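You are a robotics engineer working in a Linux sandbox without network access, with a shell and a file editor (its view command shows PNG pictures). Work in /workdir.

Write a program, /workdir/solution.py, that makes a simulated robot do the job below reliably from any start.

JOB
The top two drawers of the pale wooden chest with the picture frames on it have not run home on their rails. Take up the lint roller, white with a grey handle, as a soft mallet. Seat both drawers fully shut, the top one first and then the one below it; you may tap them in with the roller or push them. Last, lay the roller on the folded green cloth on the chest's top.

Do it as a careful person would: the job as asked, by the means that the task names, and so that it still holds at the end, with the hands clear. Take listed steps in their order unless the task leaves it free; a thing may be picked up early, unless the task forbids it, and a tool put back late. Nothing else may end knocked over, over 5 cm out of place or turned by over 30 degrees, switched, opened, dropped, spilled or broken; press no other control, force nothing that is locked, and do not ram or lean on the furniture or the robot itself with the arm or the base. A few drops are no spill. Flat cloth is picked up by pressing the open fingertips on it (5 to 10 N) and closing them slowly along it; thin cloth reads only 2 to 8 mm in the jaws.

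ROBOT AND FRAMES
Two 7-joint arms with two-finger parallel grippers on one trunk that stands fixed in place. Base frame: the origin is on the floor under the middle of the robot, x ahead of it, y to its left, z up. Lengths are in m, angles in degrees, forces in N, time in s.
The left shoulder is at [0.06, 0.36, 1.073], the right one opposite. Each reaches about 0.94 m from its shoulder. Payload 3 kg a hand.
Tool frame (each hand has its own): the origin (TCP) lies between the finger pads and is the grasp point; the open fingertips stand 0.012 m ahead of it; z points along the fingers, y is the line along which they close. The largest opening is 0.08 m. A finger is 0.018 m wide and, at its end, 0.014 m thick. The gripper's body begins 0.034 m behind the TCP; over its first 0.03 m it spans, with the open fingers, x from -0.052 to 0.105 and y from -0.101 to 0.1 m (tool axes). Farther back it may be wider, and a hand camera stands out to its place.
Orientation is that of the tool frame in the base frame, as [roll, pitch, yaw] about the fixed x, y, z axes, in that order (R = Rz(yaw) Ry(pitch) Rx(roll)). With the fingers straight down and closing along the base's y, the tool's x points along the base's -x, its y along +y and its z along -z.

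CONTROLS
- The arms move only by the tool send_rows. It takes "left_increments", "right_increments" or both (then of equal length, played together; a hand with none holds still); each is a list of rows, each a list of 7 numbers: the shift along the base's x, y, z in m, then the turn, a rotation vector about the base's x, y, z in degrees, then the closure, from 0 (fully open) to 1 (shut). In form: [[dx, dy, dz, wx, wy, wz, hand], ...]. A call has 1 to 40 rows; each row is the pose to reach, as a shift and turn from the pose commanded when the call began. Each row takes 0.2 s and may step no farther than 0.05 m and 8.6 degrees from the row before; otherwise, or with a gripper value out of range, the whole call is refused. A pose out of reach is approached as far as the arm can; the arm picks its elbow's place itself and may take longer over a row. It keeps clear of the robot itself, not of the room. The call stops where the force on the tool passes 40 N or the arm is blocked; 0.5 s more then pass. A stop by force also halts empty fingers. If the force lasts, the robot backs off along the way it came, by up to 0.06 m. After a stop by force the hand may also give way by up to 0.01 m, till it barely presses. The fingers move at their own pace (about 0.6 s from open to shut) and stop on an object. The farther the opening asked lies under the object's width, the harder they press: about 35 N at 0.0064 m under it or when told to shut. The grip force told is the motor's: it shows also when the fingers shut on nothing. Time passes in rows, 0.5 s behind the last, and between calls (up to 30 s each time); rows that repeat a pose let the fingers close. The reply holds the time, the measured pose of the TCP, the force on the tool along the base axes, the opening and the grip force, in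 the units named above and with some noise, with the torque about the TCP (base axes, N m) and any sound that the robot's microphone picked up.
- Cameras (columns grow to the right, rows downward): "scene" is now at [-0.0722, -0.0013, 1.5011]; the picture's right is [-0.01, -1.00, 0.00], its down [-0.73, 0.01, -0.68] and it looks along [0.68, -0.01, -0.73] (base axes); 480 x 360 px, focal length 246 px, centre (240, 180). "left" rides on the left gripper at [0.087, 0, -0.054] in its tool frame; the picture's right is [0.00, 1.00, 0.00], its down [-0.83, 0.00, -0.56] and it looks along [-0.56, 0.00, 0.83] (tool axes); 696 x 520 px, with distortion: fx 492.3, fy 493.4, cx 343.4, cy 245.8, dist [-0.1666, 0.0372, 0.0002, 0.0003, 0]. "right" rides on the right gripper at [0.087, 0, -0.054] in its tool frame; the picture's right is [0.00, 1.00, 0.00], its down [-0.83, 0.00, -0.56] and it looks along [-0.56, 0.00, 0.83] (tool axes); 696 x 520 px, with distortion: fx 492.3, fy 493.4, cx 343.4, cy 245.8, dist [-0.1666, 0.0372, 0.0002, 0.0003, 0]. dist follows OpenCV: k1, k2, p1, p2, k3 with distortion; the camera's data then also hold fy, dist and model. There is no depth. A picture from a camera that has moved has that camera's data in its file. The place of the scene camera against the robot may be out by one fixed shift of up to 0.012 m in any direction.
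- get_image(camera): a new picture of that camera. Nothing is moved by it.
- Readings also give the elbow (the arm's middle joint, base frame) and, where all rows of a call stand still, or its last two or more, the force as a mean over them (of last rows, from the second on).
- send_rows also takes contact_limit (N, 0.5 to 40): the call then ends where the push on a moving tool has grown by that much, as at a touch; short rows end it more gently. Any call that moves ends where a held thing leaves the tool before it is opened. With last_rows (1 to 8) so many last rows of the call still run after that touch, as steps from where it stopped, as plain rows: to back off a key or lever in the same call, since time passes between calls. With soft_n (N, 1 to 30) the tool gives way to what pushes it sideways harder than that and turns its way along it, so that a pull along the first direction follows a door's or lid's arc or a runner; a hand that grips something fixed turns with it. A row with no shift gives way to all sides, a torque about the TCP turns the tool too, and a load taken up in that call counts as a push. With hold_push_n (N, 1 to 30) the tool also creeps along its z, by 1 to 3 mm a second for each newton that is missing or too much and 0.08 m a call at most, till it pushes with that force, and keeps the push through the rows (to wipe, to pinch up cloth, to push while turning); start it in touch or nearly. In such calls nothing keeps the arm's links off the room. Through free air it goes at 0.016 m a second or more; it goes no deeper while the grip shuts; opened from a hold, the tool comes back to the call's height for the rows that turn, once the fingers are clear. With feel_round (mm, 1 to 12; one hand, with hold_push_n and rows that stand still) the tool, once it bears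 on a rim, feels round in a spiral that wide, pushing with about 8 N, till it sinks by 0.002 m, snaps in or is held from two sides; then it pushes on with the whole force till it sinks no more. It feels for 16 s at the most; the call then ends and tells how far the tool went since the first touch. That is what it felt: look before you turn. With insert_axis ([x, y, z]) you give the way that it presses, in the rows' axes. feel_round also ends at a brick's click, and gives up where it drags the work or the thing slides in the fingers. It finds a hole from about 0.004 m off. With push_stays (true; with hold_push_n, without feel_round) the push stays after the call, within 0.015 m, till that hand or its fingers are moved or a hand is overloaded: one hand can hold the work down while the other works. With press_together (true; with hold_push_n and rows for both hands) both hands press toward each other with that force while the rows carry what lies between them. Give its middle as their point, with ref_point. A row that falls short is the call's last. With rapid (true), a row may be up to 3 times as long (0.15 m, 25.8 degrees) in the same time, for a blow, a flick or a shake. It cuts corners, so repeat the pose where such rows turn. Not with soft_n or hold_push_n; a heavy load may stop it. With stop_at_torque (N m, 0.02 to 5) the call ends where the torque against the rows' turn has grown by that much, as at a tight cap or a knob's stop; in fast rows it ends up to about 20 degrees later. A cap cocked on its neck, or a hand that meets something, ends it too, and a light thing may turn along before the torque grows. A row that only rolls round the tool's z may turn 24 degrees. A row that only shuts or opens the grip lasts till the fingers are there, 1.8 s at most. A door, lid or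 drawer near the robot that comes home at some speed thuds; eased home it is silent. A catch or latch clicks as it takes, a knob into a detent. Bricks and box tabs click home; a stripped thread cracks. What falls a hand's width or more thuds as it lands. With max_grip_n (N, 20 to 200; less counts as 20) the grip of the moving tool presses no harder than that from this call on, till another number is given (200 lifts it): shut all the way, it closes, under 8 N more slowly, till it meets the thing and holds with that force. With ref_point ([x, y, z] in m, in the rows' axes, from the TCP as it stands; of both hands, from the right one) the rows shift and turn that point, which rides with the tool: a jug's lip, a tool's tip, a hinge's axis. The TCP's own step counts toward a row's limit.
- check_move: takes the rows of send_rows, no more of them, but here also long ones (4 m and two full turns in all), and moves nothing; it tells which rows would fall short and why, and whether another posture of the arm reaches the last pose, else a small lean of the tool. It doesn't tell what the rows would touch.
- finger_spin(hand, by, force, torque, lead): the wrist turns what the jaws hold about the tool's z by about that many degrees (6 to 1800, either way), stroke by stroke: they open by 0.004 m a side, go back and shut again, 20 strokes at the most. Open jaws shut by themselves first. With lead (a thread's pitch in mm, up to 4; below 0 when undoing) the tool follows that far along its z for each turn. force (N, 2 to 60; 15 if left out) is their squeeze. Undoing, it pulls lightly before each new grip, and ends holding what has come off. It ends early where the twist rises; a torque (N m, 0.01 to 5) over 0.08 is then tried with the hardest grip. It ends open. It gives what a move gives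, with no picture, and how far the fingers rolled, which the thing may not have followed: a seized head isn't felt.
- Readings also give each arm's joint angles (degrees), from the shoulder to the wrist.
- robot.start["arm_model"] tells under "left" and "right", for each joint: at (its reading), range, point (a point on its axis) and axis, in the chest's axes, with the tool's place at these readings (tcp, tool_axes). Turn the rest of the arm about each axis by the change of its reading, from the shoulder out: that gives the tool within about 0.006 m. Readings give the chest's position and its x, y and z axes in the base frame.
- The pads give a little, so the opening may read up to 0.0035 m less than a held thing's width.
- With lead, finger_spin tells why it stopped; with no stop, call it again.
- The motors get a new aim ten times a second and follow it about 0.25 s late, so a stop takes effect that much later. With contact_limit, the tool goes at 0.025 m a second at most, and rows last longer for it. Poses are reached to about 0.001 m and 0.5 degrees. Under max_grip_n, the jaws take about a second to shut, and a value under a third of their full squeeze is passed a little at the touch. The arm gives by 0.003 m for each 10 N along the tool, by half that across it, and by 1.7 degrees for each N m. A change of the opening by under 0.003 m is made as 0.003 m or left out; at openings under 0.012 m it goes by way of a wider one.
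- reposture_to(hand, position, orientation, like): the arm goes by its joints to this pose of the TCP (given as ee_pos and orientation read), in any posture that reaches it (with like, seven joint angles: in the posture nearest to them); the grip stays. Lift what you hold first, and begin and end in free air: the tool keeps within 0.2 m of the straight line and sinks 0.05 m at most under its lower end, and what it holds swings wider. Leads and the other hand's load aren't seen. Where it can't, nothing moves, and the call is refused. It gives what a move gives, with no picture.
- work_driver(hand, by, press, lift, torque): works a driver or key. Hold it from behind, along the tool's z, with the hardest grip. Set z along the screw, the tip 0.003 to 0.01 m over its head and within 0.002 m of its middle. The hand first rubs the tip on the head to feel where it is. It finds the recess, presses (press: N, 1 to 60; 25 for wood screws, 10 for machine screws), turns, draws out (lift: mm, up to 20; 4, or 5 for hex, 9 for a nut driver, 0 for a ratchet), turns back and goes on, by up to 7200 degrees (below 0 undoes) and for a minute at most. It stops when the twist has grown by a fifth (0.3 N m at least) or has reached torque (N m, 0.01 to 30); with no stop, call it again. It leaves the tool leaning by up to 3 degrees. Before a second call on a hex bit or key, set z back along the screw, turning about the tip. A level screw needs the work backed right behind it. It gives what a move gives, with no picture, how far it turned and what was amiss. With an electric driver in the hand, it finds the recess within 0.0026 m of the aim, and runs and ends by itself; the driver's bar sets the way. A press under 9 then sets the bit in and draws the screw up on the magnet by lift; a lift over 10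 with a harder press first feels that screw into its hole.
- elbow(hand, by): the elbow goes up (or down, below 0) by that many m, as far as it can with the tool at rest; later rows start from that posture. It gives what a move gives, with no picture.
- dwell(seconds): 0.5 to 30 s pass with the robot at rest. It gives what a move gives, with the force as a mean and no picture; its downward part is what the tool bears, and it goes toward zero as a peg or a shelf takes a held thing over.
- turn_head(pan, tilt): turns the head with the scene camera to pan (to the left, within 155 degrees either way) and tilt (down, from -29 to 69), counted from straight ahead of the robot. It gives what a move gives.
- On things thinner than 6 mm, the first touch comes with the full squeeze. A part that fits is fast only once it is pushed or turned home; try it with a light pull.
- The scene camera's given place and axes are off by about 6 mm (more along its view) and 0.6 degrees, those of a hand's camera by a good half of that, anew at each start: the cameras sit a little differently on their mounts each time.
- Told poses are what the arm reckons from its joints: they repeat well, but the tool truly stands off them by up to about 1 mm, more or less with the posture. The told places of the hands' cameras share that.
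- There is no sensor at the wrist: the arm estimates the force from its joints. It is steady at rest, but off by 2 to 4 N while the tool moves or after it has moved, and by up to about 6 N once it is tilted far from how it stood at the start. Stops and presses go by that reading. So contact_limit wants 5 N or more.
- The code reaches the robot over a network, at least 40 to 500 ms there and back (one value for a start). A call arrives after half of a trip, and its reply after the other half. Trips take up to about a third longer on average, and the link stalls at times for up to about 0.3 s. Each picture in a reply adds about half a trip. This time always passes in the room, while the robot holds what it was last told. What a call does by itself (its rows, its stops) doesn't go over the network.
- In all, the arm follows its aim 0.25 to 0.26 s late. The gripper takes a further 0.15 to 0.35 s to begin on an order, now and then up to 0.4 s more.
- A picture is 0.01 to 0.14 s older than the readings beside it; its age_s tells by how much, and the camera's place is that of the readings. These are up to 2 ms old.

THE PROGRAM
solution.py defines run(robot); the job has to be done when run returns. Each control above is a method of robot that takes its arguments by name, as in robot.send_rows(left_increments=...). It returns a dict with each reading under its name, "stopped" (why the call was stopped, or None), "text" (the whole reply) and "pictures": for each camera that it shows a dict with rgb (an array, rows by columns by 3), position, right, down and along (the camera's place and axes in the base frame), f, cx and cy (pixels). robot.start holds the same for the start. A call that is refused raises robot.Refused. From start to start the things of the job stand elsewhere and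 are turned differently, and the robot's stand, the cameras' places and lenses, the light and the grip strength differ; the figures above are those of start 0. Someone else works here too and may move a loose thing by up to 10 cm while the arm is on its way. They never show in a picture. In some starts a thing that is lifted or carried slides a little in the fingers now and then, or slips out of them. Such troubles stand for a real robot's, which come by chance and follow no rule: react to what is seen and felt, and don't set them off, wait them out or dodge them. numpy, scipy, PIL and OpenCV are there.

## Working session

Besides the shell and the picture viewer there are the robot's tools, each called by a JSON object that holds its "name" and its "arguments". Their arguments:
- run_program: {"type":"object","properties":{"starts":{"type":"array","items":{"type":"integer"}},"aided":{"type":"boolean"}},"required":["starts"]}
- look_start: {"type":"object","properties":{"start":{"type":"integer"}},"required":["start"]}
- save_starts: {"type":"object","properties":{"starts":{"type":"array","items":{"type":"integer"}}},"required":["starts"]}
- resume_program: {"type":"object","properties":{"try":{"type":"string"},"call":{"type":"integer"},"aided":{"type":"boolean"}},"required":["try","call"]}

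Start 0 reads:
time: 0.0
left_ee_pos: [0.4994, 0.2596, 1.3358]
left_orientation: [-180.0, 0.1, -179.9]
left_force: [0.0, 0.0, 0.0]
left_torque: [0.0, 0.0, 0.0]
left_finger_gap: 0.08
left_gripper_force: 0.0
left_joint angles: [6.0, -15.3, 5.6, 96.0, 1.5, 99.2, 11.6]
left_elbow: [0.0551, 0.3529, 1.3991]
right_ee_pos: [0.5281, -0.1319, 1.3056]
right_orientation: [180.0, 0.0, 180.0]
right_force: [0.0, 0.0, 0.0]
right_torque: [0.0, 0.0, 0.0]
right_finger_gap: 0.08
right_gripper_force: 0.0
right_joint angles: [20.9, -4.5, 4.8, 89.1, 0.4, 95.3, 25.7]
right_elbow: [0.1109, -0.333, 1.394]
chest position: [-0.0001, 0.0001, 1.073]
chest axes: [[1.0, 0.0004, 0.0], [-0.0004, 1.0, 0.0], [0.0, 0.0, 1.0]]
head pan, tilt: [-0.8, 47.0]
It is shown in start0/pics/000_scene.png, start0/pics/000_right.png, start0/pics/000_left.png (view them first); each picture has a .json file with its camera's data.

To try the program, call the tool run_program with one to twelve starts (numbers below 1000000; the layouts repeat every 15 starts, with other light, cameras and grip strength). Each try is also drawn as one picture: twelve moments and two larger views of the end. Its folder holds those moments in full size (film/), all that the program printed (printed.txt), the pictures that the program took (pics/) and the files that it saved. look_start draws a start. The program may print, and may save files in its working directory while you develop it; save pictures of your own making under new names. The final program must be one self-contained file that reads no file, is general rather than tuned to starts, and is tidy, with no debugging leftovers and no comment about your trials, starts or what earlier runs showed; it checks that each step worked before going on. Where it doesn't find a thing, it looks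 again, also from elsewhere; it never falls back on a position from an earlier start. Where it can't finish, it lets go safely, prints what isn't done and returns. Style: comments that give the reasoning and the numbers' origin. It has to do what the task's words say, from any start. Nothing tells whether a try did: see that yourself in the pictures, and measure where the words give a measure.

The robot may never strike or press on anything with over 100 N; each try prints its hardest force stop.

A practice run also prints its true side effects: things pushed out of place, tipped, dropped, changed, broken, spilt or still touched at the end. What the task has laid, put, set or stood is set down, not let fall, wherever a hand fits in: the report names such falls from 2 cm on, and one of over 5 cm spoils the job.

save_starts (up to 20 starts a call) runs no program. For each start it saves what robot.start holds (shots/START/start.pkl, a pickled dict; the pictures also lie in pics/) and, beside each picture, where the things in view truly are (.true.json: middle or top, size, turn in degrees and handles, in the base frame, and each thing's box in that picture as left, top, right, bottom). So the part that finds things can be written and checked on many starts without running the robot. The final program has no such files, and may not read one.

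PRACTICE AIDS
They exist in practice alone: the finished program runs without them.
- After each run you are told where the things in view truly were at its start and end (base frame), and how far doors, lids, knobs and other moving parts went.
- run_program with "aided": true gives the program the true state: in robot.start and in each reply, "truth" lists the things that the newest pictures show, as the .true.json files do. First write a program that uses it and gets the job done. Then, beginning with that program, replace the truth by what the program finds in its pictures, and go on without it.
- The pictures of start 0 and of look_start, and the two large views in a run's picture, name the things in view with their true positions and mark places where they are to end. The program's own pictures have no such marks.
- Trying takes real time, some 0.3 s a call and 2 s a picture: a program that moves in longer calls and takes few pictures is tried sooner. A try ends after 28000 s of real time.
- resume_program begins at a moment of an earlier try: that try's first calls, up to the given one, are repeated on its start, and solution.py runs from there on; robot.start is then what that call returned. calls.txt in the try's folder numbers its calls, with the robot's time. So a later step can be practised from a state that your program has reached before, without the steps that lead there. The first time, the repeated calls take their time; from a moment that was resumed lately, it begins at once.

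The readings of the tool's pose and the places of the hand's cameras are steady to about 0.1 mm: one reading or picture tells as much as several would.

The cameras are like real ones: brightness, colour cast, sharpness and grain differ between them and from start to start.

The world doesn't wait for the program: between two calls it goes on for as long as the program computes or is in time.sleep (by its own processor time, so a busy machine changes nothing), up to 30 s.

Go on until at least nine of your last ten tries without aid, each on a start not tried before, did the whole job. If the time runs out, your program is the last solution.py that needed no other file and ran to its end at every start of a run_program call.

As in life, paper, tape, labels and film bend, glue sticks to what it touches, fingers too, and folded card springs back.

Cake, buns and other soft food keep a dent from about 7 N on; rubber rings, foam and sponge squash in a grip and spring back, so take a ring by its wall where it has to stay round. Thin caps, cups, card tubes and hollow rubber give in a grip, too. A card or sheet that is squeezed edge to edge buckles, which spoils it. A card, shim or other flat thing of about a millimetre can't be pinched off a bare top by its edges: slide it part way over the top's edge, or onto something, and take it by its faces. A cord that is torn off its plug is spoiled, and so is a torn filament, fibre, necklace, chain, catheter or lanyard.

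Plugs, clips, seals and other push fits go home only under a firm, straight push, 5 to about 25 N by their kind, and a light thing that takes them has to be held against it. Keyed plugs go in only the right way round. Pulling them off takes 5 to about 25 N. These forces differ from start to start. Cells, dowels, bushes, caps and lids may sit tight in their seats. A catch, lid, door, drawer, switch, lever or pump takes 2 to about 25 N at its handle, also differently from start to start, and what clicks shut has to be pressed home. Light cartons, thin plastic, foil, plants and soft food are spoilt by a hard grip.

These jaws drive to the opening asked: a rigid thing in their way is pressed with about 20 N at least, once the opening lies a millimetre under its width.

```bash
cd /workdir; ls -laR . | head -50; cat start0/pics/*.json; nproc; python3 -V
```

```text
.:
total 16
drwxr-xr-x  4 agent agent 4096 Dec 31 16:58 .
drwxr-xr-x 22 root  root  4096 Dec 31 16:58 ..
drwxr-xr-x  2 agent agent 4096 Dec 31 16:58 pics
drwxr-xr-x  3 agent agent 4096 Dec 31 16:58 start0

./pics:
total 8
drwxr-xr-x 2 agent agent 4096 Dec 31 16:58 .
drwxr-xr-x 4 agent agent 4096 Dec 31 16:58 ..

./start0:
total 12
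drwxr-xr-x 3 agent agent 4096 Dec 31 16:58 .
drwxr-xr-x 4 agent agent 4096 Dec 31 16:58 ..
drwxr-xr-x 2 agent agent 4096 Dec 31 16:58 pics

./start0/pics:
total 1276
drwxr-xr-x 2 agent agent   4096 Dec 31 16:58 .
drwxr-xr-x 3 agent agent   4096 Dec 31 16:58 ..
-rw-r--r-- 1 agent agent    272 Jan  1  1970 000_left.json
-rw-r--r-- 1 agent agent 470989 Jan  1  1970 000_left.png
-rw-r--r-- 1 agent agent    273 Jan  1  1970 000_right.json
-rw-r--r-- 1 agent agent 499807 Jan  1  1970 000_right.png
-rw-r--r-- 1 agent agent    201 Jan  1  1970 000_scene.json
-rw-r--r-- 1 agent agent 308412 Jan  1  1970 000_scene.png
{"position": [0.4126, 0.2593, 1.3897], "right": [-0.0029, 1.0, -0.0029], "down": [0.8258, 0.004, 0.564], "along": [0.564, -0.0008, -0.8258], "f": 492.3, "cx": 343.4, "cy": 245.8, "fy": 493.4, "dist": [-0.1666, 0.0372, 0.0002, 0.0003, 0], "model": "radial", "age_s": 0.109}{"position": [0.4408, -0.131, 1.3595], "right": [-0.0016, 1.0, -0.0019], "down": [0.8265, 0.0024, 0.563], "along": [0.563, -0.0007, -0.8265], "f": 492.3, "cx": 343.4, "cy": 245.8, "fy": 493.4, "dist": [-0.1666, 0.0372, 0.0002, 0.0003, 0], "model": "radial", "age_s": 0.094}{"position": [-0.0722, -0.0013, 1.5011], "right": [-0.0138, -0.9999, 0.0], "down": [-0.7318, 0.0101, -0.6815], "along": [0.6814, -0.0094, -0.7318], "f": 245.7, "cx": 240.0, "cy": 180.0, "age_s": 0.105}2
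Python 3.13.15
```

View /workdir/start0/pics/000_scene.png

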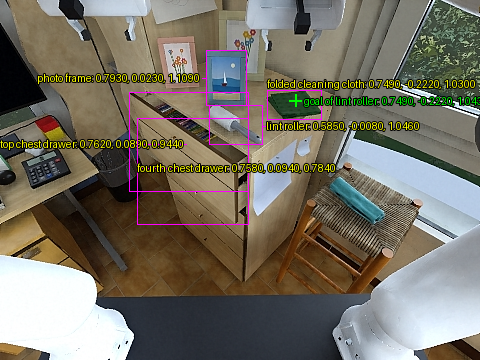

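View /workdir/start0/pics/000_right.png

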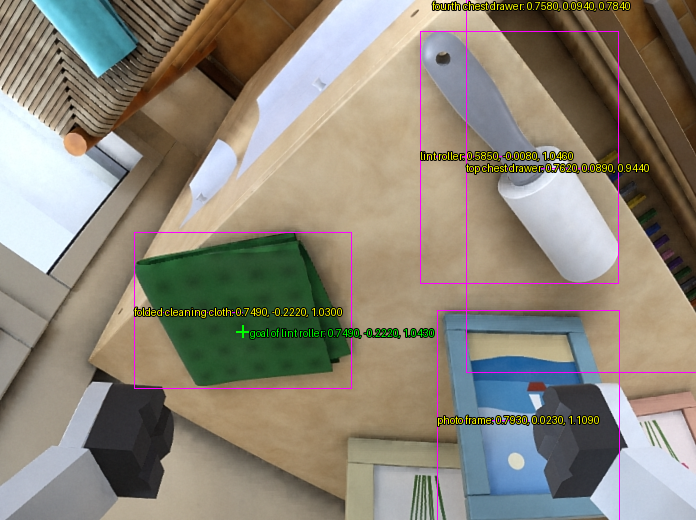

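View /workdir/start0/pics/000_left.png

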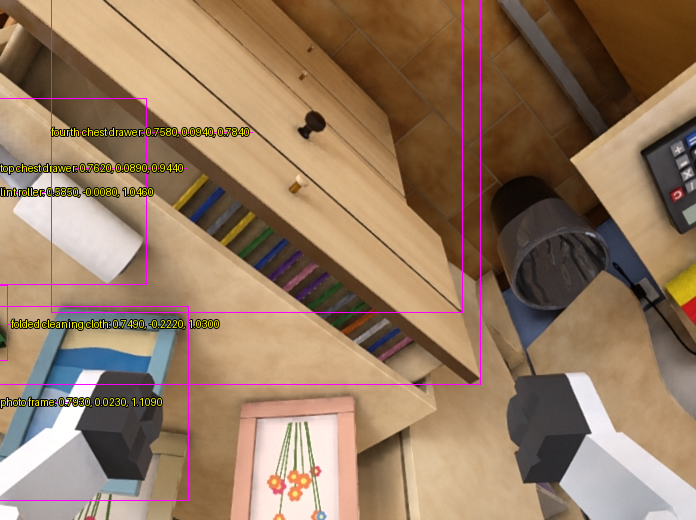

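{"name": "save_starts", "arguments": {"starts": [0,1,2,3,4,5,6,7,8,9,10,11,12,13,14,15,16,17,18,19]}}

```text
shots/0: start.pkl, pics/000_scene.true.json, pics/000_right.true.json, pics/000_left.true.json
shots/1: start.pkl, pics/000_scene.true.json, pics/000_right.true.json, pics/000_left.true.json
shots/2: start.pkl, pics/000_scene.true.json, pics/000_right.true.json, pics/000_left.true.json
shots/3: start.pkl, pics/000_scene.true.json, pics/000_right.true.json, pics/000_left.true.json
shots/4: start.pkl, pics/000_scene.true.json, pics/000_right.true.json, pics/000_left.true.json
shots/5: start.pkl, pics/000_scene.true.json, pics/000_right.true.json, pics/000_left.true.json
shots/6: start.pkl, pics/000_scene.true.json, pics/000_right.true.json, pics/000_left.true.json
shots/7: start.pkl, pics/000_scene.true.json, pics/000_right.true.json, pics/000_left.true.json
shots/8: start.pkl, pics/000_scene.true.json, pics/000_right.true.json, pics/000_left.true.json
shots/9: start.pkl, pics/000_scene.true.json, pics/000_right.true.json, pics/000_left.true.json
shots/10: start.pkl, pics/000_scene.true.json, pics/000_right.true.json, pics/000_left.true.json
shots/11: start.pkl, pics/000_scene.true.json, pics/000_right.true.json, pics/000_left.true.json
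shots/12: start.pkl, pics/000_scene.true.json, pics/000_right.true.json, pics/000_left.true.json
shots/13: start.pkl, pics/000_scene.true.json, pics/000_right.true.json, pics/000_left.true.json
shots/14: start.pkl, pics/000_scene.true.json, pics/000_right.true.json, pics/000_left.true.json
shots/15: start.pkl, pics/000_scene.true.json, pics/000_right.true.json, pics/000_left.true.json
shots/16: start.pkl, pics/000_scene.true.json, pics/000_right.true.json, pics/000_left.true.json
shots/17: start.pkl, pics/000_scene.true.json, pics/000_right.true.json, pics/000_left.true.json
shots/18: start.pkl, pics/000_scene.true.json, pics/000_right.true.json, pics/000_left.true.json
shots/19: start.pkl, pics/000_scene.true.json, pics/000_right.true.json, pics/000_left.true.json
```

```bash
cd /workdir; ls shots/0 shots/0/pics; cat shots/0/pics/*.true.json; python3 -c "
import pickle,pprint
d=pickle.load(open('shots/0/start.pkl','rb'))
for k,v in d.items():
    if k=='pictures':
        for c,p in v.items(): print(c,{a:(b if a!='rgb' else b.shape) for a,b in p.items()})
    else: print(k,v)
"; pip list 2>/dev/null
```

```text
shots/0:
pics
start.pkl

shots/0/pics:
000_left.json
000_left.png
000_left.true.json
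000_right.json
000_right.png
000_right.true.json
000_scene.json
000_scene.png
000_scene.true.json
{"time_s": 0.0, "things": [{"name": "lint roller", "centre": [0.585, -0.008, 1.046], "size": [0.217, 0.051, 0.051], "yaw": 42.0, "tilt": 0, "foot_top_z": [1.02, 1.071], "handles": [[0.543, -0.045, 1.046]], "box": [-40, 98, 146, 284]}, {"name": "top chest drawer", "centre": [0.762, 0.089, 0.944], "handles": [[0.633, 0.219, 0.959]], "moves": "slides", "axis": [-0.71, 0.71, 0.0], "now": 0.05, "shut_open": [0.0, 0.36], "box": [-25, -45, 480, 384]}, {"name": "fourth chest drawer", "centre": [0.758, 0.094, 0.784], "handles": [[0.626, 0.226, 0.805]], "moves": "slides", "axis": [-0.71, 0.71, 0.0], "now": 0.05, "shut_open": [0.0, 0.36], "box": [51, -51, 462, 312]}, {"name": "folded cleaning cloth", "centre": [0.749, -0.222, 1.03], "size": [0.161, 0.168, 0.02], "yaw": -168.0, "tilt": 0, "foot_top_z": [1.019, 1.041], "box": [-40, 285, 7, 360]}, {"name": "photo frame", "centre": [0.793, 0.023, 1.109], "size": [0.135, 0.089, 0.178], "yaw": -93.0, "tilt": 0, "foot_top_z": [1.02, 1.198], "box": [-18, 306, 188, 500]}]}{"time_s": 0.0, "things": [{"name": "lint roller", "centre": [0.585, -0.008, 1.046], "size": [0.217, 0.051, 0.051], "yaw": 42.0, "tilt": 0, "foot_top_z": [1.02, 1.071], "handles": [[0.543, -0.045, 1.046]], "box": [420, 31, 618, 283]}, {"name": "top chest drawer", "centre": [0.762, 0.089, 0.944], "handles": [[0.633, 0.219, 0.959]], "moves": "slides", "axis": [-0.71, 0.71, 0.0], "now": 0.05, "shut_open": [0.0, 0.36], "box": [466, -51, 725, 372]}, {"name": "fourth chest drawer", "centre": [0.758, 0.094, 0.784], "handles": [[0.626, 0.226, 0.805]], "moves": "slides", "axis": [-0.71, 0.71, 0.0], "now": 0.05, "shut_open": [0.0, 0.36], "box": [432, -52, 507, -11]}, {"name": "folded cleaning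 cloth", "centre": [0.749, -0.222, 1.03], "size": [0.161, 0.168, 0.02], "yaw": -168.0, "tilt": 0, "foot_top_z": [1.019, 1.041], "box": [134, 232, 351, 388]}, {"name": "photo frame", "centre": [0.793, 0.023, 1.109], "size": [0.135, 0.089, 0.178], "yaw": -93.0, "tilt": 0, "foot_top_z": [1.02, 1.198], "box": [437, 310, 619, 528]}]}{"time_s": 0.0, "things": [{"name": "lint roller", "centre": [0.585, -0.008, 1.046], "size": [0.217, 0.051, 0.051], "yaw": 42.0, "tilt": 0, "foot_top_z": [1.02, 1.071], "handles": [[0.543, -0.045, 1.046]], "box": [209, 105, 262, 144]}, {"name": "top chest drawer", "centre": [0.762, 0.089, 0.944], "handles": [[0.633, 0.219, 0.959]], "moves": "slides", "axis": [-0.71, 0.71, 0.0], "now": 0.05, "shut_open": [0.0, 0.36], "box": [129, 92, 248, 191]}, {"name": "fourth chest drawer", "centre": [0.758, 0.094, 0.784], "handles": [[0.626, 0.226, 0.805]], "moves": "slides", "axis": [-0.71, 0.71, 0.0], "now": 0.05, "shut_open": [0.0, 0.36], "box": [137, 118, 248, 224]}, {"name": "folded cleaning cloth", "centre": [0.749, -0.222, 1.03], "size": [0.161, 0.168, 0.02], "yaw": -168.0, "tilt": 0, "foot_top_z": [1.019, 1.041], "box": [267, 90, 321, 119]}, {"name": "photo frame", "centre": [0.793, 0.023, 1.109], "size": [0.135, 0.089, 0.178], "yaw": -93.0, "tilt": 0, "foot_top_z": [1.02, 1.198], "box": [206, 50, 246, 105]}]}stopped None
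text time: 0.0
left_ee_pos: [0.4994, 0.2596, 1.3358]
left_orientation: [-180.0, 0.1, -179.9]
left_force: [0.0, 0.0, 0.0]
left_torque: [0.0, 0.0, 0.0]
left_finger_gap: 0.08
left_gripper_force: 0.0
left_joint angles: [6.0, -15.3, 5.6, 96.0, 1.5, 99.2, 11.6]
left_elbow: [0.0551, 0.3529, 1.3991]
right_ee_pos: [0.5281, -0.1319, 1.3056]
right_orientation: [180.0, 0.0, 180.0]
right_force: [0.0, 0.0, 0.0]
right_torque: [0.0, 0.0, 0.0]
right_finger_gap: 0.08
right_gripper_force: 0.0
right_joint angles: [20.9, -4.5, 4.8, 89.1, 0.4, 95.3, 25.7]
right_elbow: [0.1109, -0.333, 1.394]
chest position: [-0.0001, 0.0001, 1.073]
chest axes: [[1.0, 0.0004, 0.0], [-0.0004, 1.0, 0.0], [0.0, 0.0, 1.0]]
head pan, tilt: [-0.8, 47.0]
time 0.0
left_ee_pos [0.4994, 0.2596, 1.3358]
left_orientation [-180.0, 0.1, -179.9]
left_force [0.0, 0.0, 0.0]
left_torque [0.0, 0.0, 0.0]
left_finger_gap 0.08
left_gripper_force 0.0
left_joint angles [6.0, -15.3, 5.6, 96.0, 1.5, 99.2, 11.6]
left_elbow [0.0551, 0.3529, 1.3991]
right_ee_pos [0.5281, -0.1319, 1.3056]
right_orientation [180.0, 0.0, 180.0]
right_force [0.0, 0.0, 0.0]
right_torque [0.0, 0.0, 0.0]
right_finger_gap 0.08
right_gripper_force 0.0
right_joint angles [20.9, -4.5, 4.8, 89.1, 0.4, 95.3, 25.7]
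right_elbow [0.1109, -0.333, 1.394]
chest position [-0.0001, 0.0001, 1.073]
chest axes [[1.0, 0.0004, 0.0], [-0.0004, 1.0, 0.0], [0.0, 0.0, 1.0]]
head pan, tilt [-0.8, 47.0]
scene {'position': array([-7.2200e-02, -1.3000e-03,  1.5011e+00]), 'right': array([-0.0138, -0.9999,  0.    ]), 'down': array([-0.7318,  0.0101, -0.6815]), 'along': array([ 0.6814, -0.0094, -0.7318]), 'f': 245.7, 'cx': 240.0, 'cy': 180.0, 'age_s': 0.105, 'rgb': (360, 480, 3)}
right {'position': array([ 0.4408, -0.131 ,  1.3595]), 'right': array([-0.0016,  1.    , -0.0019]), 'down': array([0.8265, 0.0024, 0.563 ]), 'along': array([ 5.630e-01, -7.000e-04, -8.265e-01]), 'f': 492.3, 'cx': 343.4, 'cy': 245.8, 'fy': 493.4, 'dist': array([-0.1666,  0.0372,  0.0002,  0.0003,  0.    ]), 'model': 'radial', 'age_s': 0.094, 'rgb': (520, 696, 3)}
left {'position': array([0.4126, 0.2593, 1.3897]), 'right': array([-0.0029,  1.    , -0.0029]), 'down': array([0.8258, 0.004 , 0.564 ]), 'along': array([ 5.640e-01, -8.000e-04, -8.258e-01]), 'f': 492.3, 'cx': 343.4, 'cy': 245.8, 'fy': 493.4, 'dist': array([-0.1666,  0.0372,  0.0002,  0.0003,  0.    ]), 'model': 'radial', 'age_s': 0.109, 'rgb': (520, 696, 3)}
arm_model {'left': {'at': [5.95, -15.29, 5.56, 95.95, 1.51, 99.17, 11.64], 'range': [[-164.0, 164.0], [-99.0, 99.0], [-164.0, 164.0], [6.0, 174.0], [-164.0, 164.0], [-33.0, 179.0], [-209.0, 119.0]], 'point': [[0.06, 0.36, 0.0], [0.06, 0.36, 0.0], [-0.0229, 0.3686, 0.3048], [0.0551, 0.3525, 0.3265], [0.413, 0.2771, 0.4697], [0.413, 0.2771, 0.4697], [0.4993, 0.2594, 0.3628]], 'axis': [[0.0, 0.0, -1.0], [0.1037, 0.9946, 0.0], [0.2623, -0.0273, -0.9646], [0.1961, 0.9802, 0.0255], [-0.967, 0.1977, -0.161], [0.2004, 0.9797, -0.0005], [-0.0015, 0.0008, 1.0]], 'slides': [False, False, False, False, False, False, False], 'tcp':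 [0.4995, 0.2593, 0.2628], 'tool_axes': [[-1.0, -0.0014, -0.0015], [-0.0014, 1.0, -0.0008], [0.0015, -0.0008, -1.0]]}, 'right': {'at': [20.9, -4.46, 4.76, 89.08, 0.37, 95.33, 25.66], 'range': [[-164.0, 164.0], [-99.0, 99.0], [-164.0, 164.0], [6.0, 174.0], [-164.0, 164.0], [-33.0, 179.0], [-209.0, 119.0]], 'point': [[0.06, -0.36, 0.0], [0.06, -0.36, 0.0], [0.0371, -0.3688, 0.315], [0.1112, -0.3331, 0.3214], [0.4486, -0.1703, 0.4394], [0.4486, -0.1703, 0.4394], [0.5279, -0.1321, 0.3325]], 'axis': [[0.0, 0.0, 1.0], [-0.3568, 0.9342, 0.0], [-0.0726, -0.0277, 0.997], [-0.4328, 0.9015, -0.0064], [0.8973, 0.4315, 0.0934], [-0.4334, 0.9012, 0.0], [0.0004, 0.0002, -1.0]], 'slides': [False, False, False, False, False, False, False], 'tcp': [0.528, -0.1321, 0.2325], 'tool_axes': [[-1.0, -0.0004, -0.0004], [-0.0004, 1.0, 0.0002], [0.0004, 0.0002, -1.0]]}}
```

```bash
cd /workdir; mkdir -p tmp; cat > tmp/mont.py <<'E'
import pickle,numpy as np,cv2
for cam,sc,cols in(('scene',1,4),('right',.65,4),('left',.65,4)):
    ims=[]
    for s in range(16):
        im=pickle.load(open(f'shots/{s}/start.pkl','rb'))['pictures'][cam]['rgb'][...,::-1].copy()
        im=cv2.resize(im,None,fx=sc,fy=sc,interpolation=cv2.INTER_AREA)
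        cv2.putText(im,str(s),(5,25),0,.9,(0,0,255),2)
        ims.append(im)
    cv2.imwrite(f'tmp/m_{cam}.png',np.vstack([np.hstack(ims[i:i+cols]) for i in range(0,16,cols)]))
E
python3 tmp/mont.py
```

```text
(no output)
```

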